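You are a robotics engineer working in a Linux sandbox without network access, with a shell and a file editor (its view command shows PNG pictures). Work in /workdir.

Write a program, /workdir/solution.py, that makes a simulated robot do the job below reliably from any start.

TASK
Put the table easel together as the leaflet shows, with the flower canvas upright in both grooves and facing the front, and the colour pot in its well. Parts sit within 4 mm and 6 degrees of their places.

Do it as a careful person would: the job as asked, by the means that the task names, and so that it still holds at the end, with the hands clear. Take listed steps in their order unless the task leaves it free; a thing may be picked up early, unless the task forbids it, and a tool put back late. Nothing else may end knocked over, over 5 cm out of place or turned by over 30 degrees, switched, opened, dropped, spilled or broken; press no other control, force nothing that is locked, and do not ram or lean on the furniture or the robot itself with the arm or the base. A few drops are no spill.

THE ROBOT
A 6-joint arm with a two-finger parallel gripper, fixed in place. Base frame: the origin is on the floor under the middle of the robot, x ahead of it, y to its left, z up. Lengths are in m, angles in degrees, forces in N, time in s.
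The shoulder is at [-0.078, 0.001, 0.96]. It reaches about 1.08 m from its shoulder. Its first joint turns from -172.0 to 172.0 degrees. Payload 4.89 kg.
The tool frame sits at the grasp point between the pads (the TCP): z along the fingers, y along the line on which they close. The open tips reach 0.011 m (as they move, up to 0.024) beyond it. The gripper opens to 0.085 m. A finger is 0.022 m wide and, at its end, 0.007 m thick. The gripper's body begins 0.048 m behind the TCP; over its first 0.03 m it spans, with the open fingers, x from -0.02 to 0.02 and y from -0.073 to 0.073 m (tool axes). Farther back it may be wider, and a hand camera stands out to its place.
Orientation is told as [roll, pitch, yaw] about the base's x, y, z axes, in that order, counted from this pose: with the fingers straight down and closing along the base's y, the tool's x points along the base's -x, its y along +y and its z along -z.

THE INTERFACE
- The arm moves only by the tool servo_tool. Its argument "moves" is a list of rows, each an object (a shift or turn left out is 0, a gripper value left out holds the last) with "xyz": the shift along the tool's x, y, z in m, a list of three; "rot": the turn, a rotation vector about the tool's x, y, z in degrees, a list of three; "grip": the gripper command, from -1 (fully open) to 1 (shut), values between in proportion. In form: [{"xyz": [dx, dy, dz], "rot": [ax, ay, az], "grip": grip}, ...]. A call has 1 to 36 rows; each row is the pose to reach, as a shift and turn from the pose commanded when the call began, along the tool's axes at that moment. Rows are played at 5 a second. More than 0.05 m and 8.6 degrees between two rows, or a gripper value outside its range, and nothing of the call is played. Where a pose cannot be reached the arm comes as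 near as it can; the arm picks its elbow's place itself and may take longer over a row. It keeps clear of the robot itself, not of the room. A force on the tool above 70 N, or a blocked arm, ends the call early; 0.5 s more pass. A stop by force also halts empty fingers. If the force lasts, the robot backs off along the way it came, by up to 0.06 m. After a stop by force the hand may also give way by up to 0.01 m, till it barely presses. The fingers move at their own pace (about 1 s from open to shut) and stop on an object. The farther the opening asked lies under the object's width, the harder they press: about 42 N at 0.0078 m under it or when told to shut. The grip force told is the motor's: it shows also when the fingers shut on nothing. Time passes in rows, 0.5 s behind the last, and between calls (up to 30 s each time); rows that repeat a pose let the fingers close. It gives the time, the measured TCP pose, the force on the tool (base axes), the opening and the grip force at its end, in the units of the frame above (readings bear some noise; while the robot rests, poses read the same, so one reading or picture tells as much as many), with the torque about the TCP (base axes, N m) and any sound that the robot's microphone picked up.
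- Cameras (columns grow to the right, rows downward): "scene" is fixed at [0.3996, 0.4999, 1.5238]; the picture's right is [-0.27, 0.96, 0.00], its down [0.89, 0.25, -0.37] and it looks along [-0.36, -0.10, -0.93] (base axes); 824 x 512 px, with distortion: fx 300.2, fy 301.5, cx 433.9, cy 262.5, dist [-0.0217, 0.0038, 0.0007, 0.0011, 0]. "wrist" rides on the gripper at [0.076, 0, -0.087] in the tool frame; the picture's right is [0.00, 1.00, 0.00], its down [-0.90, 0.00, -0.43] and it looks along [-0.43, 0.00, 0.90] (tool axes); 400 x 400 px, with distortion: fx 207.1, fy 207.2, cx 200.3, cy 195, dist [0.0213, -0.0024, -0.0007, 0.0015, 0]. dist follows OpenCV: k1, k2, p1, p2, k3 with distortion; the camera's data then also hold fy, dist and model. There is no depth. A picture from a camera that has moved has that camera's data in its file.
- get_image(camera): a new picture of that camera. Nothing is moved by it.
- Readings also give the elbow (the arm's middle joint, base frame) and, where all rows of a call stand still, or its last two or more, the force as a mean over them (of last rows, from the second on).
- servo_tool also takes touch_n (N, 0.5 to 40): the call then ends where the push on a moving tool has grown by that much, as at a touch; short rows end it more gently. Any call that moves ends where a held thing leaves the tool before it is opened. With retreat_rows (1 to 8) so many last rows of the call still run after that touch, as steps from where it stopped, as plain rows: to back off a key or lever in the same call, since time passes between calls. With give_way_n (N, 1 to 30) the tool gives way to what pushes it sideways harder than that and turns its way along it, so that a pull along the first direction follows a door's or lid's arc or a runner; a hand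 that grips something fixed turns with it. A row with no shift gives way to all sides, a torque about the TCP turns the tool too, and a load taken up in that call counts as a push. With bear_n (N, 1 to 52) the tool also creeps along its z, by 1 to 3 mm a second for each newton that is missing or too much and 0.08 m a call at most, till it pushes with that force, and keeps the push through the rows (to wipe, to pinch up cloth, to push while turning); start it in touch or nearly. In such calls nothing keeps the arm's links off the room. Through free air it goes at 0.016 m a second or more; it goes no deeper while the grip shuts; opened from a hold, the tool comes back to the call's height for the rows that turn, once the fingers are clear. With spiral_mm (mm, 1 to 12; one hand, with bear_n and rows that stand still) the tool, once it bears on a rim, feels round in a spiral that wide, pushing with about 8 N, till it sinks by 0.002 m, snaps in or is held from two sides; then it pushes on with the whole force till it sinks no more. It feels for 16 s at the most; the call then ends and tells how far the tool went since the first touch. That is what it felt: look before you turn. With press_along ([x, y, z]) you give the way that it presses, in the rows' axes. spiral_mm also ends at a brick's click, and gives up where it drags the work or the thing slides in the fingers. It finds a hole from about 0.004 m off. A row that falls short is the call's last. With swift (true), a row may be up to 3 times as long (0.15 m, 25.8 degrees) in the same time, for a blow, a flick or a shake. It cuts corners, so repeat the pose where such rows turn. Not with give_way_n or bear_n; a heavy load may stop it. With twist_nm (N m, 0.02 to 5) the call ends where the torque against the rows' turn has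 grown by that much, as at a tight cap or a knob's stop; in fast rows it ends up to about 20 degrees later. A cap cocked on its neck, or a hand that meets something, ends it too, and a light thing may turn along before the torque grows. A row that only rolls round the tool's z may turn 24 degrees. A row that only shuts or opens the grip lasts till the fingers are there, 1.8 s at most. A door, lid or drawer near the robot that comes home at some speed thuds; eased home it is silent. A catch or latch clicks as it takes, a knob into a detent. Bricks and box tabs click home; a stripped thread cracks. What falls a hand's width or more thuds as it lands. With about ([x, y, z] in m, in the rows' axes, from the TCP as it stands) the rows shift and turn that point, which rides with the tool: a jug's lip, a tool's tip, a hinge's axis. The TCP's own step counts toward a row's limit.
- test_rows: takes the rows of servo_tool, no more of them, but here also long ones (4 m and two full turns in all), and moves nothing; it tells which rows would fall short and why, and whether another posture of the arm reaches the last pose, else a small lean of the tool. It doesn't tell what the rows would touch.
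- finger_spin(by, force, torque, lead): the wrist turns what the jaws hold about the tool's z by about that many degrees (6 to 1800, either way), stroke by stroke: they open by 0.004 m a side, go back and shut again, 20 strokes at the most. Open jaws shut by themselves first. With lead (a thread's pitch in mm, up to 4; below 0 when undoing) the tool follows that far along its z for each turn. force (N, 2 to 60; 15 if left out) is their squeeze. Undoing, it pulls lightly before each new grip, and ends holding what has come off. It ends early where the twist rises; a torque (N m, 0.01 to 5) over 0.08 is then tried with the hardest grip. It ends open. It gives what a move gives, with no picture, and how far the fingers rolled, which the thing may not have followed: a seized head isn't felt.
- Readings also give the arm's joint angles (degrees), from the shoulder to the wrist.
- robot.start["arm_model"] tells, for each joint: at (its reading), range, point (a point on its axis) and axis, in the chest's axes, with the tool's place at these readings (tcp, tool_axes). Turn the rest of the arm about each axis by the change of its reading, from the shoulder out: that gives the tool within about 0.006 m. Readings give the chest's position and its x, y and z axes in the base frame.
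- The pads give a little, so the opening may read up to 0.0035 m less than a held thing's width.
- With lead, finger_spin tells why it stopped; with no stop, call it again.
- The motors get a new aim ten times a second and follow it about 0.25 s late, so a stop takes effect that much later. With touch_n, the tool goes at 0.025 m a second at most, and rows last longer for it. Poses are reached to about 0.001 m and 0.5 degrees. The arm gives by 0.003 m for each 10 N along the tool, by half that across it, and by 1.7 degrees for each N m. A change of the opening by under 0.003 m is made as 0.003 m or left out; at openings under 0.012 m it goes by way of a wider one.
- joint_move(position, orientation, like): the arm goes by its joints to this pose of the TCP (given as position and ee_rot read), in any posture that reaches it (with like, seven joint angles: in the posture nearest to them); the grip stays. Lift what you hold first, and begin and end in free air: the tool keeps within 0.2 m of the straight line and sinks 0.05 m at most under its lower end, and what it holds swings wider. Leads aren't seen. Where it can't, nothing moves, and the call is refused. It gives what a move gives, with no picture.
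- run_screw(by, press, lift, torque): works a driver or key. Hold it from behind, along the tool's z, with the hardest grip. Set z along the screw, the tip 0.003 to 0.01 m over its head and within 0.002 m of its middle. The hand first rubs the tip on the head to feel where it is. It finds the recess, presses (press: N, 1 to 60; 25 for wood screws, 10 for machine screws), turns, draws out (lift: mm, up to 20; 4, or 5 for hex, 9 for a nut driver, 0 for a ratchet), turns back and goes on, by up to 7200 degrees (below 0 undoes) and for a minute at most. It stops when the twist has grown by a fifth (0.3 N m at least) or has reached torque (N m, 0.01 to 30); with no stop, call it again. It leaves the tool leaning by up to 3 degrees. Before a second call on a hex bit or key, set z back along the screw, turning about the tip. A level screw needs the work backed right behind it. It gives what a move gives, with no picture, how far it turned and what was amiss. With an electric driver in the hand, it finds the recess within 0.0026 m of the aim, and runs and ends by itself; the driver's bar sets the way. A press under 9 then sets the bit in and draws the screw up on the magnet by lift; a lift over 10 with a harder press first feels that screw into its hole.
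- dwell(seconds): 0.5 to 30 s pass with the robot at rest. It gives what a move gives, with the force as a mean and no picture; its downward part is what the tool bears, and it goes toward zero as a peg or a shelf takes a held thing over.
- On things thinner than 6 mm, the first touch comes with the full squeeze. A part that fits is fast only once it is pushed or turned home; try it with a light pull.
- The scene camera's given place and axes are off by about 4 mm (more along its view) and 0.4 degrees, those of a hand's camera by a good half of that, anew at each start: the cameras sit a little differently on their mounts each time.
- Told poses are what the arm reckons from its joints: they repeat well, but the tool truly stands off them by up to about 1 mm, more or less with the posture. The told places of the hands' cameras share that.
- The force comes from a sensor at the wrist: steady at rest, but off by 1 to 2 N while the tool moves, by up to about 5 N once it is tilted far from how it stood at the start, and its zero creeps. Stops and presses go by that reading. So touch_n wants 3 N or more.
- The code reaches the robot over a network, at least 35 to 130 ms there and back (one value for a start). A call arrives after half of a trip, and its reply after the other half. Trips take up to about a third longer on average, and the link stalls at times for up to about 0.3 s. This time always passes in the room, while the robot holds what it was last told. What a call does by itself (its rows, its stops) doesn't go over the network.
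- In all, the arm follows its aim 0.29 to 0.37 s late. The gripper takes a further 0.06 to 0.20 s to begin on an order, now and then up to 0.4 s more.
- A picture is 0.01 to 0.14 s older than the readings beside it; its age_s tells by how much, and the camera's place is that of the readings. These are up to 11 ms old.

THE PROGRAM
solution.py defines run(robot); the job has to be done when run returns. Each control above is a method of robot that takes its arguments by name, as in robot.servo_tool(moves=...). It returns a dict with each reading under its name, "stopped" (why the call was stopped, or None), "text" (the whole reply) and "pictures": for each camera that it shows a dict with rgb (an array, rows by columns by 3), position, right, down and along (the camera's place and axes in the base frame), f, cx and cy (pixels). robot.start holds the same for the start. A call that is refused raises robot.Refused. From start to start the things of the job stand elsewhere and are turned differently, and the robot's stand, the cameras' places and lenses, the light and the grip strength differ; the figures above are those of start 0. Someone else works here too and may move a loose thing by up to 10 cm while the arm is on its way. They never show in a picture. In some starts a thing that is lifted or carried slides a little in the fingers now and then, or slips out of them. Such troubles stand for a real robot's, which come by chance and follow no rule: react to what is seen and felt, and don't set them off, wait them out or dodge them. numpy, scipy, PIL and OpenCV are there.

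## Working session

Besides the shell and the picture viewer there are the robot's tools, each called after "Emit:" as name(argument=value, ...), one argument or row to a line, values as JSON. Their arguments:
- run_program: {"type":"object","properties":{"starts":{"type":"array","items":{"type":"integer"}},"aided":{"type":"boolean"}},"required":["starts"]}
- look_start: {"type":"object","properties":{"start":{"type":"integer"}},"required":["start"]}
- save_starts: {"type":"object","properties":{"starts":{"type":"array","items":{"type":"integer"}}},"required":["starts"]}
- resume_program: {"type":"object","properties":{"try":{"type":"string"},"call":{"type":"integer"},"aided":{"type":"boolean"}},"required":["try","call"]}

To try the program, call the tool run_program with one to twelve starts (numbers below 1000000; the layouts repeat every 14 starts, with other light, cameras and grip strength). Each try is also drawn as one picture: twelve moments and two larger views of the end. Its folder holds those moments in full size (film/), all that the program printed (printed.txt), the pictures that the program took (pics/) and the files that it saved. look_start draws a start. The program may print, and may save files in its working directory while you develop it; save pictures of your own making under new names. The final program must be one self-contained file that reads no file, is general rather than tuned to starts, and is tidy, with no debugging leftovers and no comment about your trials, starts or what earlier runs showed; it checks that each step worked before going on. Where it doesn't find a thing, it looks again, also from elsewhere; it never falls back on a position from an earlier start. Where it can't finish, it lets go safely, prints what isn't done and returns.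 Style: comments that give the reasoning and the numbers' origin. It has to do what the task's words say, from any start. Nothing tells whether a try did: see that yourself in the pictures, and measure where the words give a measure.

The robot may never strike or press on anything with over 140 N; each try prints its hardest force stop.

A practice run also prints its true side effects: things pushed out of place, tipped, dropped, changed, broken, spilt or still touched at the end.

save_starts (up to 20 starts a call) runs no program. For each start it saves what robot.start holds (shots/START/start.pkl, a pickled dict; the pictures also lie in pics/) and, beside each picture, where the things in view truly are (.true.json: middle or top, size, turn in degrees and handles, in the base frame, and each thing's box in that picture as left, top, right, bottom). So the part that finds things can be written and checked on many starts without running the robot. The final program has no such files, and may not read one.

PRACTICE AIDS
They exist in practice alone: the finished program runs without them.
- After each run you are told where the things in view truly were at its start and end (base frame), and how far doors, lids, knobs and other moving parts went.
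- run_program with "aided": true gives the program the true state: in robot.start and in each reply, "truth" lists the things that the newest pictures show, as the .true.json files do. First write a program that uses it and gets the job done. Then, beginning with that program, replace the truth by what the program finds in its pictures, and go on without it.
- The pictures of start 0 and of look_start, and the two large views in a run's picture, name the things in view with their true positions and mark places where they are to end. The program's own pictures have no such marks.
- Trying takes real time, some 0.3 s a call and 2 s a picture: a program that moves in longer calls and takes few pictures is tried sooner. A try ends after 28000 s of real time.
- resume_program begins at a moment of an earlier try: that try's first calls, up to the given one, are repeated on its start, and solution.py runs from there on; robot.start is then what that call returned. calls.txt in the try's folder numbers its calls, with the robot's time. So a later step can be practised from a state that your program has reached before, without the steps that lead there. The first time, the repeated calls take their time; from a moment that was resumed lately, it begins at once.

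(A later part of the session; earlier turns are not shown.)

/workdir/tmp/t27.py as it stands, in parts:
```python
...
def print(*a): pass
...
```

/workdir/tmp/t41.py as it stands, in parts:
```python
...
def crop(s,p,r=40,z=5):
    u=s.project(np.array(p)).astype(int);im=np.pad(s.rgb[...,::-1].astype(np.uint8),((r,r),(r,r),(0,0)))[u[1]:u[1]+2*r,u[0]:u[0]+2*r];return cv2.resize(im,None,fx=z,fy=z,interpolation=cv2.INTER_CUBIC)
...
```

Emit:
run_program(
  starts=[188,189,190,191,192,193,194,195,196,197,198,199],
)

```text
start 188: the program ran to its end; ended at 610 s after 255 calls; force stops 0; side effects: none; picture: runs/057_start188/film.png
truly, at the start (base frame, m): easel post middle [0.305, 0.577, 0.834], turned 0.0 degrees; post knob middle [0.145, 0.469, 0.752], turned 100.0 degrees; easel post middle [0.235, 0.577, 0.834], turned 0.0 degrees; post knob middle [0.3, 0.467, 0.763], turned -169.0 degrees; easel ledge middle [0.263, 0.372, 0.759], turned 173.0 degrees; flower canvas middle [0.735, 0.552, 0.794], turned -90.0 degrees; clamp bar middle [0.695, 0.397, 0.759], turned 0.0 degrees; sealed colour pot middle [0.495, 0.397, 0.769], turned 0.0 degrees; easel work board middle [0.495, 0.487, 0.759], turned 0.0 degrees; easel foot middle [0.495, 0.539, 0.767], turned 0.0 degrees
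truly, at the end (base frame, m): easel post middle [0.423, 0.547, 0.84], turned 0.0 degrees; post knob middle [0.423, 0.547, 0.925], turned 150.0 degrees; easel post middle [0.567, 0.547, 0.84], turned -16.0 degrees; post knob middle [0.567, 0.547, 0.925], turned 131.0 degrees; easel ledge middle [0.495, 0.523, 0.795], turned 0.0 degrees; flower canvas middle [0.495, 0.547, 0.844], turned 0.0 degrees; clamp bar middle [0.496, 0.548, 0.893], turned 0.0 degrees; sealed colour pot middle [0.495, 0.507, 0.81], turned 60.0 degrees; easel foot middle [0.495, 0.539, 0.767], turned 0.0 degrees; easel work board middle [0.495, 0.487, 0.759], turned 0.0 degrees; painting shirt middle [0.436, 0.835, 0.776], its own corners (two of the hem, then the upper outer ends) [[0.44, 0.756, 0.745], [0.432, 0.828, 0.745], [0.534, 0.884, 0.745], [0.359, 0.78, 0.745]], the middle of its top edge [0.459, 0.919, 0.749], 21% lying open; washing tub middle [0.445, 0.832, 0.782], turned 0.0 degrees
truly, parts that move: white kit box right back ear turns from 90 (shut) to 0 (open) degrees: 0 at the start, 0 to 0 on the way, 0 at the end; white kit box right lid wing turns from 90 (shut) to 0 (open) degrees: 0 at the start, 0 to 0 on the way, 0 at the end; white kit box right front ear turns from 90 (shut) to 0 (open) degrees: -0 at the start, -0 to -0 on the way, -0 at the end; white kit box right side turns from 90 (shut) to 0 (open) degrees: 0 at the start, 0 to 0 on the way, 0 at the end
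Trouble: the clamp bar is no longer where it was.
The easel is together.

start 189: the program ran to its end; ended at 522 s after 239 calls; force stops 0; side effects: none; picture: runs/057_start189/film.png
truly, at the start (base frame, m): easel post middle [0.305, 0.577, 0.834], turned 0.0 degrees; post knob middle [0.171, 0.406, 0.763], turned -36.0 degrees; easel post middle [0.235, 0.577, 0.834], turned 0.0 degrees; post knob middle [0.294, 0.54, 0.763], turned -15.0 degrees; easel ledge middle [0.295, 0.393, 0.759], turned 0.0 degrees; flower canvas middle [0.735, 0.552, 0.794], turned -90.0 degrees; clamp bar middle [0.749, 0.395, 0.759], turned 35.0 degrees; sealed colour pot middle [0.499, 0.379, 0.769], turned 16.0 degrees; easel work board middle [0.495, 0.487, 0.759], turned 0.0 degrees; easel foot middle [0.495, 0.539, 0.767], turned 0.0 degrees
truly, at the end (base frame, m): easel post middle [0.567, 0.546, 0.84], turned 0.0 degrees; post knob middle [0.566, 0.546, 0.925], turned -36.0 degrees; easel post middle [0.423, 0.546, 0.84], turned -14.0 degrees; post knob middle [0.422, 0.546, 0.925], turned -29.0 degrees; easel ledge middle [0.494, 0.522, 0.795], turned 0.0 degrees; flower canvas middle [0.494, 0.546, 0.844], turned 0.0 degrees; clamp bar middle [0.495, 0.546, 0.893], turned 0.0 degrees; sealed colour pot middle [0.494, 0.505, 0.81], turned 76.0 degrees; easel foot middle [0.495, 0.539, 0.767], turned 0.0 degrees; easel work board middle [0.495, 0.487, 0.759], turned 0.0 degrees; painting shirt middle [0.436, 0.835, 0.776], its own corners (two of the hem, then the upper outer ends) [[0.44, 0.756, 0.745], [0.432, 0.828, 0.745], [0.534, 0.884, 0.745], [0.359, 0.78, 0.745]], the middle of its top edge [0.459, 0.919, 0.749], 21% lying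 open; washing tub middle [0.445, 0.832, 0.782], turned 0.0 degrees
truly, parts that move: white kit box right front ear turns from 90 (shut) to 0 (open) degrees: -0 at the start, -0 to -0 on the way, -0 at the end; white kit box right side turns from 90 (shut) to 0 (open) degrees: 0 at the start, 0 to 0 on the way, 0 at the end; white kit box right back ear turns from 90 (shut) to 0 (open) degrees: 0 at the start, 0 to 0 on the way, 0 at the end; white kit box right lid wing turns from 90 (shut) to 0 (open) degrees: 0 at the start, 0 to 0 on the way, 0 at the end; white kit box front wall turns from 90 (shut) to 0 (open) degrees: -0 at the start, -0 to -0 on the way, -0 at the end
The easel is together.

start 190: the program ran to its end; ended at 622 s after 263 calls; force stops 0; side effects: none; picture: runs/057_start190/film.png
truly, at the start (base frame, m): easel post middle [0.355, 0.577, 0.834], turned 0.0 degrees; post knob middle [0.182, 0.561, 0.754], turned 11.0 degrees; easel post middle [0.285, 0.577, 0.834], turned 0.0 degrees; post knob middle [0.468, 0.664, 0.752], turned -178.0 degrees; easel ledge middle [0.373, 0.368, 0.759], turned -159.0 degrees; flower canvas middle [0.785, 0.552, 0.794], turned -90.0 degrees; clamp bar middle [0.848, 0.417, 0.759], turned 28.0 degrees; sealed colour pot middle [0.527, 0.404, 0.769], turned 36.0 degrees; easel foot middle [0.545, 0.539, 0.767], turned 0.0 degrees; easel work board middle [0.545, 0.487, 0.759], turned 0.0 degrees
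truly, at the end (base frame, m): easel post middle [0.473, 0.547, 0.84], turned -15.0 degrees; post knob middle [0.617, 0.547, 0.925], turned 56.0 degrees; easel post middle [0.617, 0.547, 0.84], turned -30.0 degrees; post knob middle [0.473, 0.547, 0.925], turned -156.0 degrees; easel ledge middle [0.545, 0.523, 0.795], turned 0.0 degrees; flower canvas middle [0.546, 0.547, 0.844], turned 0.0 degrees; clamp bar middle [0.546, 0.548, 0.893], turned 0.0 degrees; sealed colour pot middle [0.545, 0.506, 0.81], turned 97.0 degrees; easel foot middle [0.545, 0.539, 0.767], turned 0.0 degrees; easel work board middle [0.545, 0.487, 0.759], turned 0.0 degrees; painting shirt middle [0.486, 0.835, 0.776], its own corners (two of the hem, then the upper outer ends) [[0.49, 0.756, 0.745], [0.482, 0.828, 0.745], [0.584, 0.884, 0.745], [0.409, 0.78, 0.745]], the middle of its top edge [0.509, 0.919, 0.749], 21% lying open
truly, parts that move: white kit box right back ear turns from 90 (shut) to 0 (open) degrees: 0 at the start, 0 to 0 on the way, 0 at the end; white kit box right lid wing turns from 90 (shut) to 0 (open) degrees: 0 at the start, 0 to 0 on the way, 0 at the end; white kit box right front ear turns from 90 (shut) to 0 (open) degrees: -0 at the start, -0 to -0 on the way, -0 at the end; white kit box inner wall turns from 90 (shut) to 0 (open) degrees: -0 at the start, -0 to -0 on the way, -0 at the end; white kit box right side turns from 90 (shut) to 0 (open) degrees: 0 at the start, 0 to 0 on the way, 0 at the end; white kit box back wall turns from 90 (shut) to 0 (open) degrees: -0 at the start, -0 to -0 on the way, -0 at the end
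The easel is together.

start 191: the program ran to its end; ended at 654 s after 284 calls; force stops 0; side effects: none; picture: runs/057_start191/film.png
truly, at the start (base frame, m): easel post middle [0.405, 0.627, 0.834], turned 0.0 degrees; post knob middle [0.267, 0.521, 0.763], turned -18.0 degrees; easel post middle [0.335, 0.627, 0.834], turned 0.0 degrees; post knob middle [0.487, 0.708, 0.752], turned 7.0 degrees; easel ledge middle [0.395, 0.443, 0.759], turned 0.0 degrees; flower canvas middle [0.835, 0.602, 0.794], turned -90.0 degrees; clamp bar middle [0.795, 0.447, 0.759], turned 0.0 degrees; sealed colour pot middle [0.595, 0.447, 0.769], turned 0.0 degrees
truly, at the end (base frame, m): easel post middle [0.667, 0.597, 0.84], turned -15.0 degrees; post knob middle [0.667, 0.597, 0.925], turned -18.0 degrees; easel post middle [0.523, 0.597, 0.84], turned -31.0 degrees; post knob middle [0.523, 0.598, 0.925], turned 84.0 degrees; easel ledge middle [0.595, 0.573, 0.795], turned 0.0 degrees; flower canvas middle [0.594, 0.598, 0.844], turned -1.0 degrees; clamp bar middle [0.595, 0.598, 0.893], turned 0.0 degrees; sealed colour pot middle [0.595, 0.558, 0.81], turned 60.0 degrees; easel foot middle [0.595, 0.589, 0.767], turned 0.0 degrees; easel work board middle [0.595, 0.537, 0.759], turned 0.0 degrees; painting shirt middle [0.536, 0.885, 0.776], its own corners (two of the hem, then the upper outer ends) [[0.54, 0.806, 0.745], [0.532, 0.878, 0.745], [0.634, 0.934, 0.745], [0.459, 0.83, 0.745]], the middle of its top edge [0.559, 0.969, 0.749], 21% lying open; washing tub middle [0.545, 0.882, 0.782], turned 0.0 degrees
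The easel is together.

start 192: the program ran to its end; ended at 597 s after 276 calls; force stops 0; side effects: none; picture: runs/057_start192/film.png
truly, at the start (base frame, m): easel post middle [0.355, 0.677, 0.834], turned 0.0 degrees; post knob middle [0.166, 0.644, 0.754], turned -109.0 degrees; easel post middle [0.285, 0.677, 0.834], turned 0.0 degrees; post knob middle [0.347, 0.575, 0.763], turned -155.0 degrees; easel ledge middle [0.345, 0.493, 0.759], turned 0.0 degrees; flower canvas middle [0.785, 0.652, 0.794], turned -90.0 degrees; clamp bar middle [0.841, 0.495, 0.759], turned 21.0 degrees; sealed colour pot middle [0.532, 0.503, 0.769], turned -77.0 degrees
truly, at the end (base frame, m): easel post middle [0.617, 0.647, 0.84], turned -15.0 degrees; post knob middle [0.472, 0.647, 0.925], turned -94.0 degrees; easel post middle [0.473, 0.647, 0.84], turned -15.0 degrees; post knob middle [0.617, 0.647, 0.925], turned -140.0 degrees; easel ledge middle [0.545, 0.623, 0.795], turned 0.0 degrees; flower canvas middle [0.545, 0.648, 0.844], turned 0.0 degrees; clamp bar middle [0.545, 0.647, 0.893], turned 0.0 degrees; sealed colour pot middle [0.545, 0.607, 0.81], turned -17.0 degrees; easel foot middle [0.545, 0.639, 0.767], turned 0.0 degrees; easel work board middle [0.545, 0.587, 0.759], turned 0.0 degrees; painting shirt middle [0.486, 0.935, 0.776], its own corners (two of the hem, then the upper outer ends) [[0.49, 0.856, 0.745], [0.482, 0.928, 0.745], [0.584, 0.984, 0.745], [0.409, 0.88, 0.745]], the middle of its top edge [0.509, 1.019, 0.749], 21% lying open; washing tub middle [0.495, 0.932, 0.782], turned 0.0 degrees
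The easel is together.

start 193: the program ran to its end; ended at 556 s after 241 calls; force stops 0; side effects: none; picture: runs/057_start193/film.png
truly, at the start (base frame, m): easel post middle [0.355, 0.627, 0.834], turned 0.0 degrees; post knob middle [0.263, 0.673, 0.763], turned 171.0 degrees; easel post middle [0.285, 0.627, 0.834], turned 0.0 degrees; post knob middle [0.318, 0.582, 0.763], turned -80.0 degrees; easel ledge middle [0.345, 0.443, 0.759], turned 0.0 degrees; flower canvas middle [0.785, 0.602, 0.794], turned -90.0 degrees; clamp bar middle [0.836, 0.449, 0.759], turned -32.0 degrees; sealed colour pot middle [0.555, 0.449, 0.769], turned 74.0 degrees; easel work board middle [0.545, 0.537, 0.759], turned 0.0 degrees; easel foot middle [0.545, 0.589, 0.767], turned 0.0 degrees
truly, at the end (base frame, m): easel post middle [0.617, 0.597, 0.84], turned -13.0 degrees; post knob middle [0.473, 0.597, 0.925], turned 141.0 degrees; easel post middle [0.473, 0.597, 0.84], turned -14.0 degrees; post knob middle [0.617, 0.596, 0.925], turned -94.0 degrees; easel ledge middle [0.546, 0.572, 0.795], turned 0.0 degrees; flower canvas middle [0.545, 0.596, 0.844], turned 0.0 degrees; clamp bar middle [0.546, 0.596, 0.893], turned 0.0 degrees; sealed colour pot middle [0.546, 0.555, 0.81], turned 135.0 degrees; easel foot middle [0.545, 0.59, 0.767], turned 0.0 degrees; easel work board middle [0.545, 0.537, 0.759], turned 0.0 degrees; painting shirt middle [0.486, 0.885, 0.776], its own corners (two of the hem, then the upper outer ends) [[0.49, 0.806, 0.745], [0.482, 0.878, 0.745], [0.584, 0.934, 0.745], [0.409, 0.83, 0.745]], the middle of its top edge [0.509, 0.969, 0.749], 21% lying open; washing tub middle [0.495, 0.882, 0.782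], turned 0.0 degrees
The easel is together.

start 194: the program ran to its end; ended at 576 s after 255 calls; force stops 0; side effects: none; picture: runs/057_start194/film.png
truly, at the start (base frame, m): easel post middle [0.305, 0.627, 0.834], turned 0.0 degrees; post knob middle [0.213, 0.59, 0.763], turned 92.0 degrees; easel post middle [0.235, 0.627, 0.834], turned 0.0 degrees; post knob middle [0.499, 0.718, 0.754], turned 75.0 degrees; easel ledge middle [0.302, 0.401, 0.759], turned 16.0 degrees; flower canvas middle [0.735, 0.602, 0.794], turned -90.0 degrees; clamp bar middle [0.782, 0.469, 0.759], turned 11.0 degrees; sealed colour pot middle [0.495, 0.447, 0.769], turned 0.0 degrees
truly, at the end (base frame, m): easel post middle [0.567, 0.597, 0.84], turned -15.0 degrees; post knob middle [0.567, 0.597, 0.925], turned 112.0 degrees; easel post middle [0.423, 0.597, 0.84], turned 0.0 degrees; post knob middle [0.423, 0.597, 0.925], turned 90.0 degrees; easel ledge middle [0.494, 0.572, 0.795], turned 0.0 degrees; flower canvas middle [0.494, 0.597, 0.844], turned 0.0 degrees; clamp bar middle [0.495, 0.597, 0.893], turned 0.0 degrees; sealed colour pot middle [0.495, 0.556, 0.81], turned 60.0 degrees; easel foot middle [0.495, 0.59, 0.767], turned 0.0 degrees; easel work board middle [0.495, 0.537, 0.759], turned 0.0 degrees; painting shirt middle [0.436, 0.885, 0.776], its own corners (two of the hem, then the upper outer ends) [[0.44, 0.806, 0.745], [0.432, 0.878, 0.745], [0.534, 0.934, 0.745], [0.359, 0.83, 0.745]], the middle of its top edge [0.459, 0.969, 0.749], 21% lying open; washing tub middle [0.445, 0.882, 0.782], turned 0.0 degrees
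truly, parts that move: white kit box right back ear turns from 90 (shut) to 0 (open) degrees: 0 at the start, 0 to 0 on the way, 0 at the end; white kit box right lid wing turns from 90 (shut) to 0 (open) degrees: 0 at the start, 0 to 0 on the way, 0 at the end; white kit box right side turns from 90 (shut) to 0 (open) degrees: 0 at the start, 0 to 0 on the way, 0 at the end; white kit box right front ear turns from 90 (shut) to 0 (open) degrees: -0 at the start, -0 to -0 on the way, -0 at the end; white kit box inner wall turns from 90 (shut) to 0 (open) degrees: -0 at the start, -0 to -0 on the way, -0 at the end; white kit box back wall turns from 90 (shut) to 0 (open) degrees: -0 at the start, -0 to -0 on the way, -0 at the end; white kit box lid turns from 90 (shut) to 0 (open) degrees: 0 at the start, 0 to 0 on the way, 0 at the end
Trouble: the clamp bar is no longer where it was.
The easel is together.

start 195: the program ran to its end; ended at 532 s after 239 calls; force stops 0; side effects: none; picture: runs/057_start195/film.png
truly, at the start (base frame, m): easel post middle [0.482, 0.617, 0.834], turned -45.0 degrees; post knob middle [0.313, 0.708, 0.754], turned -163.0 degrees; easel post middle [0.433, 0.666, 0.834], turned -45.0 degrees; post knob middle [0.578, 0.646, 0.754], turned -173.0 degrees; easel ledge middle [0.36, 0.464, 0.759], turned 124.0 degrees; flower canvas middle [0.769, 0.295, 0.794], turned -135.0 degrees; clamp bar middle [0.864, 0.27, 0.759], turned 53.0 degrees; sealed colour pot middle [0.489, 0.355, 0.769], turned -45.0 degrees
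truly, at the end (base frame, m): easel post middle [0.646, 0.41, 0.84], turned -60.0 degrees; post knob middle [0.544, 0.512, 0.925], turned -133.0 degrees; easel post middle [0.544, 0.512, 0.84], turned -45.0 degrees; post knob middle [0.646, 0.41, 0.925], turned 156.0 degrees; easel ledge middle [0.578, 0.444, 0.795], turned -45.0 degrees; flower canvas middle [0.596, 0.46, 0.844], turned -45.0 degrees; clamp bar middle [0.595, 0.46, 0.893], turned -45.0 degrees; sealed colour pot middle [0.566, 0.432, 0.81], turned -30.0 degrees; easel foot middle [0.59, 0.456, 0.767], turned -45.0 degrees; easel work board middle [0.553, 0.419, 0.759], turned -45.0 degrees; painting shirt middle [0.757, 0.707, 0.776], its own corners (two of the hem, then the upper outer ends) [[0.704, 0.647, 0.745], [0.75, 0.704, 0.745], [0.862, 0.672, 0.745], [0.664, 0.722, 0.745]], the middle of its top edge [0.833, 0.75, 0.749], 21% lying open
The easel is together.

start 196: the program ran to its end; ended at 584 s after 259 calls; force stops 0; side effects: none; picture: runs/057_start196/film.png
truly, at the start (base frame, m): easel post middle [0.355, 0.677, 0.834], turned 0.0 degrees; post knob middle [0.231, 0.562, 0.763], turned 74.0 degrees; easel post middle [0.285, 0.677, 0.834], turned 0.0 degrees; post knob middle [0.338, 0.644, 0.763], turned -180.0 degrees; easel ledge middle [0.345, 0.493, 0.759], turned 0.0 degrees; flower canvas middle [0.785, 0.652, 0.794], turned -90.0 degrees; clamp bar middle [0.797, 0.495, 0.759], turned 163.0 degrees; sealed colour pot middle [0.545, 0.497, 0.769], turned 0.0 degrees; easel work board middle [0.545, 0.587, 0.759], turned 0.0 degrees; easel foot middle [0.545, 0.639, 0.767], turned 0.0 degrees
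truly, at the end (base frame, m): easel post middle [0.617, 0.647, 0.84], turned -15.0 degrees; post knob middle [0.473, 0.647, 0.925], turned 119.0 degrees; easel post middle [0.473, 0.647, 0.84], turned -15.0 degrees; post knob middle [0.617, 0.647, 0.925], turned 106.0 degrees; easel ledge middle [0.545, 0.622, 0.795], turned 0.0 degrees; flower canvas middle [0.545, 0.646, 0.844], turned 0.0 degrees; clamp bar middle [0.546, 0.646, 0.893], turned 180.0 degrees; sealed colour pot middle [0.546, 0.606, 0.81], turned 60.0 degrees; easel foot middle [0.545, 0.639, 0.767], turned 0.0 degrees; easel work board middle [0.545, 0.587, 0.759], turned 0.0 degrees; painting shirt middle [0.486, 0.935, 0.776], its own corners (two of the hem, then the upper outer ends) [[0.49, 0.856, 0.745], [0.482, 0.928, 0.745], [0.584, 0.984, 0.745], [0.409, 0.88, 0.745]], the middle of its top edge [0.509, 1.019, 0.749], 21% lying open; washing tub middle [0.495, 0.932, 0.782], turned 0.0 degrees
truly, parts that move: white kit box right front ear turns from 90 (shut) to 0 (open) degrees: -0 at the start, -0 to -0 on the way, -0 at the end; white kit box right side turns from 90 (shut) to 0 (open) degrees: 0 at the start, 0 to 0 on the way, 0 at the end; white kit box right back ear turns from 90 (shut) to 0 (open) degrees: 0 at the start, 0 to 0 on the way, 0 at the end; white kit box right lid wing turns from 90 (shut) to 0 (open) degrees: 0 at the start, 0 to 0 on the way, 0 at the end; white kit box front wall turns from 90 (shut) to 0 (open) degrees: -0 at the start, -0 to -0 on the way, -0 at the end; white kit box inner wall turns from 90 (shut) to 0 (open) degrees: -0 at the start, -0 to -0 on the way, -0 at the end
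The easel is together.

start 197: the program ran to its end; ended at 565 s after 255 calls; force stops 0; side effects: none; picture: runs/057_start197/film.png
truly, at the start (base frame, m): easel post middle [0.305, 0.527, 0.834], turned 0.0 degrees; post knob middle [0.122, 0.365, 0.754], turned 95.0 degrees; easel post middle [0.235, 0.527, 0.834], turned 0.0 degrees; post knob middle [0.313, 0.616, 0.754], turned 66.0 degrees; easel ledge middle [0.254, 0.349, 0.759], turned 108.0 degrees; flower canvas middle [0.735, 0.502, 0.794], turned -90.0 degrees; clamp bar middle [0.761, 0.353, 0.759], turned -5.0 degrees; sealed colour pot middle [0.495, 0.347, 0.769], turned 0.0 degrees
truly, at the end (base frame, m): easel post middle [0.567, 0.497, 0.84], turned -15.0 degrees; post knob middle [0.424, 0.497, 0.925], turned 80.0 degrees; easel post middle [0.423, 0.497, 0.84], turned -15.0 degrees; post knob middle [0.568, 0.497, 0.925], turned 36.0 degrees; easel ledge middle [0.495, 0.473, 0.795], turned 0.0 degrees; flower canvas middle [0.495, 0.497, 0.844], turned 0.0 degrees; clamp bar middle [0.497, 0.497, 0.893], turned 0.0 degrees; sealed colour pot middle [0.495, 0.457, 0.81], turned 60.0 degrees; easel foot middle [0.495, 0.489, 0.767], turned 0.0 degrees; easel work board middle [0.495, 0.437, 0.759], turned 0.0 degrees; painting shirt middle [0.436, 0.785, 0.776], its own corners (two of the hem, then the upper outer ends) [[0.44, 0.706, 0.745], [0.432, 0.778, 0.745], [0.534, 0.834, 0.745], [0.359, 0.73, 0.745]], the middle of its top edge [0.459, 0.869, 0.749], 21% lying open; washing tub middle [0.445, 0.782, 0.782], turned 0.0 degrees
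Trouble: the clamp bar is no longer where it was.
The easel is together.

start 198: the program ran to its end; ended at 641 s after 283 calls; force stops 0; side effects: none; picture: runs/057_start198/film.png
truly, at the start (base frame, m): easel post middle [0.255, 0.677, 0.834], turned 0.0 degrees; post knob middle [0.152, 0.73, 0.763], turned 147.0 degrees; easel post middle [0.185, 0.677, 0.834], turned 0.0 degrees; post knob middle [0.289, 0.76, 0.752], turned 174.0 degrees; easel ledge middle [0.245, 0.493, 0.759], turned 0.0 degrees; flower canvas middle [0.685, 0.652, 0.794], turned -90.0 degrees; clamp bar middle [0.785, 0.643, 0.757], turned 116.0 degrees; sealed colour pot middle [0.425, 0.482, 0.769], turned -77.0 degrees
truly, at the end (base frame, m): easel post middle [0.517, 0.647, 0.84], turned -15.0 degrees; post knob middle [0.518, 0.647, 0.925], turned 117.0 degrees; easel post middle [0.373, 0.647, 0.84], turned -15.0 degrees; post knob middle [0.373, 0.647, 0.925], turned 83.0 degrees; easel ledge middle [0.445, 0.622, 0.795], turned 0.0 degrees; flower canvas middle [0.445, 0.647, 0.844], turned 0.0 degrees; clamp bar middle [0.446, 0.647, 0.893], turned 180.0 degrees; sealed colour pot middle [0.445, 0.606, 0.81], turned -32.0 degrees; easel foot middle [0.445, 0.639, 0.767], turned 0.0 degrees; easel work board middle [0.445, 0.587, 0.759], turned 0.0 degrees
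The easel is together.

start 199: the program ran to its end; ended at 673 s after 277 calls; force stops 0; side effects: none; picture: runs/057_start199/film.png
truly, at the start (base frame, m): easel post middle [0.255, 0.727, 0.834], turned 0.0 degrees; post knob middle [0.133, 0.759, 0.763], turned -151.0 degrees; easel post middle [0.185, 0.727, 0.834], turned 0.0 degrees; post knob middle [0.254, 0.652, 0.763], turned 119.0 degrees; easel ledge middle [0.183, 0.545, 0.759], turned 171.0 degrees; flower canvas middle [0.685, 0.702, 0.794], turned -90.0 degrees; clamp bar middle [0.757, 0.584, 0.759], turned -113.0 degrees; sealed colour pot middle [0.465, 0.548, 0.769], turned 171.0 degrees
truly, at the end (base frame, m): easel post middle [0.517, 0.697, 0.84], turned -15.0 degrees; post knob middle [0.517, 0.697, 0.925], turned 64.0 degrees; easel post middle [0.373, 0.697, 0.84], turned -18.0 degrees; post knob middle [0.373, 0.697, 0.925], turned 119.0 degrees; easel ledge middle [0.445, 0.673, 0.795], turned 0.0 degrees; flower canvas middle [0.445, 0.697, 0.844], turned 0.0 degrees; clamp bar middle [0.446, 0.698, 0.893], turned 0.0 degrees; sealed colour pot middle [0.445, 0.657, 0.81], turned -144.0 degrees; easel foot middle [0.445, 0.689, 0.767], turned 0.0 degrees; easel work board middle [0.445, 0.637, 0.759], turned 0.0 degrees; painting shirt middle [0.386, 0.985, 0.776], its own corners (two of the hem, then the upper outer ends) [[0.39, 0.906, 0.745], [0.382, 0.978, 0.745], [0.484, 1.034, 0.745], [0.309, 0.93, 0.745]], the middle of its top edge [0.409, 1.069, 0.749], 21% lying open; washing tub middle [0.395, 0.982, 0.782], turned 0.0 degrees
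truly, parts that move: white kit box right front ear turns from 90 (shut) to 0 (open) degrees: -0 at the start, -0 to -0 on the way, -0 at the end; white kit box right back ear turns from 90 (shut) to 0 (open) degrees: 0 at the start, 0 to 0 on the way, 0 at the end; white kit box inner wall turns from 90 (shut) to 0 (open) degrees: -0 at the start, -0 to -0 on the way, -0 at the end; white kit box front wall turns from 90 (shut) to 0 (open) degrees: -0 at the start, -0 to -0 on the way, -0 at the end; white kit box right side turns from 90 (shut) to 0 (open) degrees: 0 at the start, 0 to 0 on the way, 0 at the end
Trouble: the clamp bar did not come up.
The easel is together.
```

```bash
cd /workdir && ls runs/057_start199 runs/057_start199/film | head -50; cat runs/057_start199/printed.txt; grep -c . runs/057_start199/calls.txt; for s in $(seq 188 199); do echo "== $s: $(cat runs/057_start$s/printed.txt | tr '\n' ' ')"; done
```

```text
runs/057_start199:
calls.txt
film
film.png
pics
printed.txt
solution.py

runs/057_start199/film:
00_0s.png
01_35s.png
02_67s.png
03_94s.png
04_124s.png
05_155s.png
06_214s.png
07_276s.png
08_347s.png
09_445s.png
10_557s.png
11_673s.png
Trouble: the clamp bar did not come up.
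The easel is together.
277
== 188: Trouble: the clamp bar is no longer where it was. The easel is together. 
== 189: The easel is together. 
== 190: The easel is together. 
== 191: The easel is together. 
== 192: The easel is together. 
== 193: The easel is together. 
== 194: Trouble: the clamp bar is no longer where it was. The easel is together. 
== 195: The easel is together. 
== 196: The easel is together. 
== 197: Trouble: the clamp bar is no longer where it was. The easel is together. 
== 198: The easel is together. 
== 199: Trouble: the clamp bar did not come up. The easel is together. 
```

View /workdir/runs/057_start199/film.png

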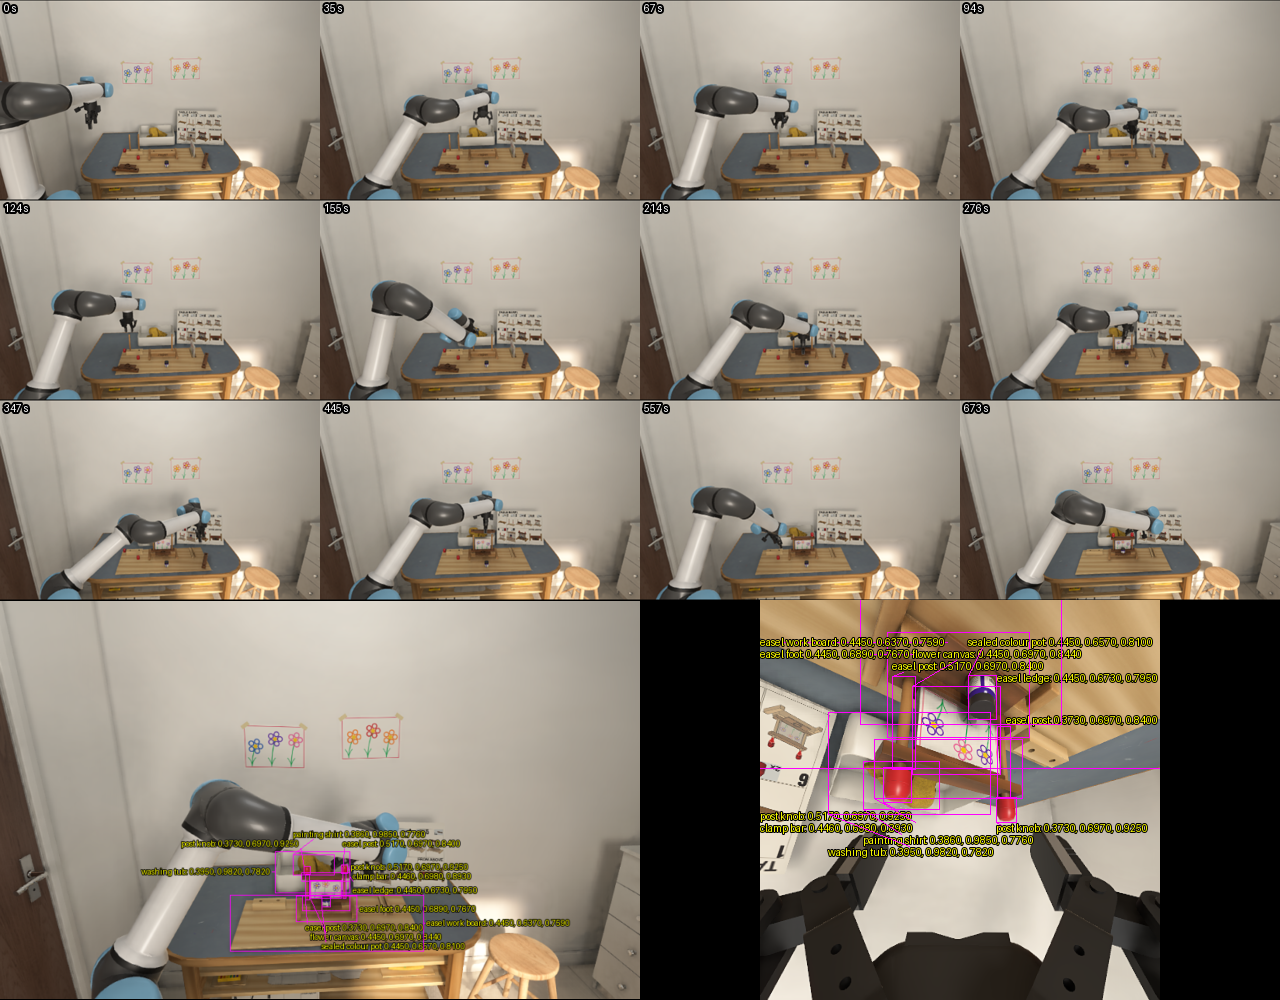

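```bash
cd /workdir && cat > tmp/check057.py <<'EOF'
import numpy as np
# start: board x,y,yaw, posts, knobs, ledge, canvas, bar, pot (x,y,z[,yaw]) as reported at the end of each try
R={
188:((.495,.487,0),[(.423,.547,.84),(.567,.547,.84)],[(.423,.547,.925),(.567,.547,.925)],(.495,.523,.795,0),(.495,.547,.844,0),(.496,.548,.893,0),(.495,.507,.81)),
189:((.495,.487,0),[(.567,.546,.84),(.423,.546,.84)],[(.566,.546,.925),(.422,.546,.925)],(.494,.522,.795,0),(.494,.546,.844,0),(.495,.546,.893,0),(.494,.505,.81)),
190:((.545,.487,0),[(.473,.547,.84),(.617,.547,.84)],[(.617,.547,.925),(.473,.547,.925)],(.545,.523,.795,0),(.546,.547,.844,0),(.546,.548,.893,0),(.545,.506,.81)),
191:((.595,.537,0),[(.667,.597,.84),(.523,.597,.84)],[(.667,.597,.925),(.523,.598,.925)],(.595,.573,.795,0),(.594,.598,.844,-1),(.595,.598,.893,0),(.595,.558,.81)),
192:((.545,.587,0),[(.617,.647,.84),(.473,.647,.84)],[(.472,.647,.925),(.617,.647,.925)],(.545,.623,.795,0),(.545,.648,.844,0),(.545,.647,.893,0),(.545,.607,.81)),
193:((.545,.537,0),[(.617,.597,.84),(.473,.597,.84)],[(.473,.597,.925),(.617,.596,.925)],(.546,.572,.795,0),(.545,.596,.844,0),(.546,.596,.893,0),(.546,.555,.81)),
194:((.495,.537,0),[(.567,.597,.84),(.423,.597,.84)],[(.567,.597,.925),(.423,.597,.925)],(.494,.572,.795,0),(.494,.597,.844,0),(.495,.597,.893,0),(.495,.556,.81)),
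195:((.553,.419,-45),[(.646,.41,.84),(.544,.512,.84)],[(.544,.512,.925),(.646,.41,.925)],(.578,.444,.795,-45),(.596,.46,.844,-45),(.595,.46,.893,-45),(.566,.432,.81)),
196:((.545,.587,0),[(.617,.647,.84),(.473,.647,.84)],[(.473,.647,.925),(.617,.647,.925)],(.545,.622,.795,0),(.545,.646,.844,0),(.546,.646,.893,180),(.546,.606,.81)),
197:((.495,.437,0),[(.567,.497,.84),(.423,.497,.84)],[(.424,.497,.925),(.568,.497,.925)],(.495,.473,.795,0),(.495,.497,.844,0),(.497,.497,.893,0),(.495,.457,.81)),
198:((.445,.587,0),[(.517,.647,.84),(.373,.647,.84)],[(.518,.647,.925),(.373,.647,.925)],(.445,.622,.795,0),(.445,.647,.844,0),(.446,.647,.893,180),(.445,.606,.81)),
199:((.445,.637,0),[(.517,.697,.84),(.373,.697,.84)],[(.517,.697,.925),(.373,.697,.925)],(.445,.673,.795,0),(.445,.697,.844,0),(.446,.698,.893,0),(.445,.657,.81)),
}
for s,(B,posts,knobs,ledge,canvas,bar,pot) in R.items():
    a=np.radians(B[2]); M=np.array([[np.cos(a),-np.sin(a)],[np.sin(a),np.cos(a)]])
    def err(p,o,z): return 1e3*np.linalg.norm(np.r_[np.array(p[:2])-np.array(B[:2])-M@np.array(o)/1e3,p[2]-z])
    e=[min(err(p,(sx*72,60),.84) for p in posts) for sx in(1,-1)]+[min(err(p,(sx*72,60),.925) for p in knobs) for sx in(1,-1)]
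    e+=[err(ledge,(0,36),.795),err(canvas,(0,60),.844),err(bar,(0,60),.893),err(pot,(0,20),.81)]
    print(s,'max mm %.1f'%max(e),'yaw',ledge[3]-B[2],canvas[3]-B[2],bar[3]-B[2])
EOF
python3 tmp/check057.py
python3 - <<'EOF'
from PIL import Image
ims=[Image.open(f'/workdir/runs/057_start{s}/film.png').crop((760,600,1160,1000)).resize((360,360)) for s in range(188,200)]
W=Image.new('RGB',(1440,1080))
for i,im in enumerate(ims): W.paste(im,((i%4)*360,(i//4)*360))
W.save('/workdir/tmp/a.png')
EOF
grep -n "did not come up" -B32 -A6 solution.py | sed -n 1,110p; sed -n 125,175p runs/057_start199/calls.txt | cut -c1-170
```

```text
188 max mm 1.4 yaw 0 0 0
189 max mm 2.2 yaw 0 0 0
190 max mm 1.4 yaw 0 0 0
191 max mm 1.4 yaw 0 -1 0
192 max mm 1.0 yaw 0 0 0
193 max mm 2.2 yaw 0 0 0
194 max mm 1.4 yaw 0 0 0
195 max mm 1.6 yaw 0 0 0
196 max mm 1.4 yaw 0 0 180
197 max mm 2.0 yaw 0 0 0
198 max mm 1.0 yaw 0 0 180
199 max mm 1.4 yaw 0 0 0
1791-        if sighting.score < 0.6 * CONVINCING:
1792-            raise Trouble(f"the {part.name} does not sit in the fingers as it should")
1793-        self.room.load = (part.shape, sighting.pose)
1794-        offsets, clearness = Edges(shot, part.shape, sighting.pose, [], 2).nearest()
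1795-        edges = Edges(shot, part.shape, sighting.pose, [], SLIDE_REACH)
1796-        edges.weight *= clearness
1797-        self.outline = Outline(offsets[:, None], edges.weight / edges.support(offsets[:, None]), edges)
1798-
1799-    def pick_up(self, part, hold, shots):
1800-        """Grasps the part, measures it between the fingers while it still stands, and lifts it."""
1801-        self.grasp(part, hold, shots)
1802-        if hold.grasp.rough:  # it settles in the fingers only as it comes up, and may stay somewhat askew
1803-            self.lift()
1804-            self.measure_load(self.shoot_load(), self.in_hand, spread((3, 1, 5), (6, 7, 0.7)))
1805-            return
1806-        # One view tells distance only to 2 mm, so the picture may mend the planned grasp by little.
1807-        aside = 0.3 + abs(self.arm.gap - hold.grasp.width) / MM / 2
1808-        doubt = spread((0.5, aside, 0.5), (0.3 + abs(hold.grasp.skew), 0.5, 0.5))
1809-        self.measure_load(self.shoot_load(), self.in_hand, doubt)
1810-        self.lift()
1811-        self.check_hold()
1812-
1813-    def lift(self):
1814-        """Straight up, till the load is out of whatever it stood in."""
1815-        arm, room = self.arm, self.room
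1816-        rise = 25 * MM
1817-        while rise < 0.18 and room.reachable(shift(z=rise + 10 * MM) @ arm.aim):
1818-            points = apply(shift(z=rise) @ self.carried(), self.held.shape.skin)
1819-            if min(room.gap(points), room.floor_gap(points)) > 10 * MM:
1820-                break
1821-            rise += 10 * MM
1822-        if arm.creep(shift(z=rise) @ arm.aim, 10):
1823:            raise Trouble(f"the {self.held.name} did not come up")
1824-
1825-    def check_hold(self):
1826-        """Finds out whether the part has slid in the fingers, and if so, how it sits now."""
1827-        part, outline = self.held, self.outline
1828-        if not self.gripping():
1829-            raise Trouble(f"the {part.name} slipped out of the fingers")
125 299.5 s servo_tool
126 299.6 s get_image
127 303.6 s servo_tool
128 303.7 s get_image
129 306.1 s servo_tool
130 307.9 s servo_tool
131 308.0 s get_image
132 309.3 s servo_tool
133 312.9 s servo_tool
134 313.1 s get_image
135 314.7 s servo_tool
136 314.8 s get_image
137 317.1 s servo_tool
138 318.1 s servo_tool
139 319.1 s servo_tool
140 323.5 s servo_tool
141 325.6 s servo_tool
142 325.9 s get_image
143 328.1 s servo_tool
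144 328.2 s get_image
145 330.4 s servo_tool
146 330.6 s get_image
147 346.6 s servo_tool
148 346.7 s get_image
149 349.1 s servo_tool
150 349.2 s get_image
151 353.2 s servo_tool
152 353.3 s get_image
153 355.7 s servo_tool
154 355.8 s get_image
155 378.6 s servo_tool
156 378.7 s get_image
157 383.2 s servo_tool
158 383.3 s get_image
159 392.8 s servo_tool
160 392.9 s get_image
161 395.3 s servo_tool
162 395.4 s get_image
163 399.4 s servo_tool
164 399.5 s get_image
165 401.9 s servo_tool
166 402.0 s get_image
167 421.6 s servo_tool
168 429.0 s servo_tool
169 429.2 s get_image
170 430.8 s servo_tool
171 434.3 s servo_tool
172 434.5 s get_image
173 436.5 s servo_tool
174 436.6 s get_image
175 438.8 s servo_tool
```

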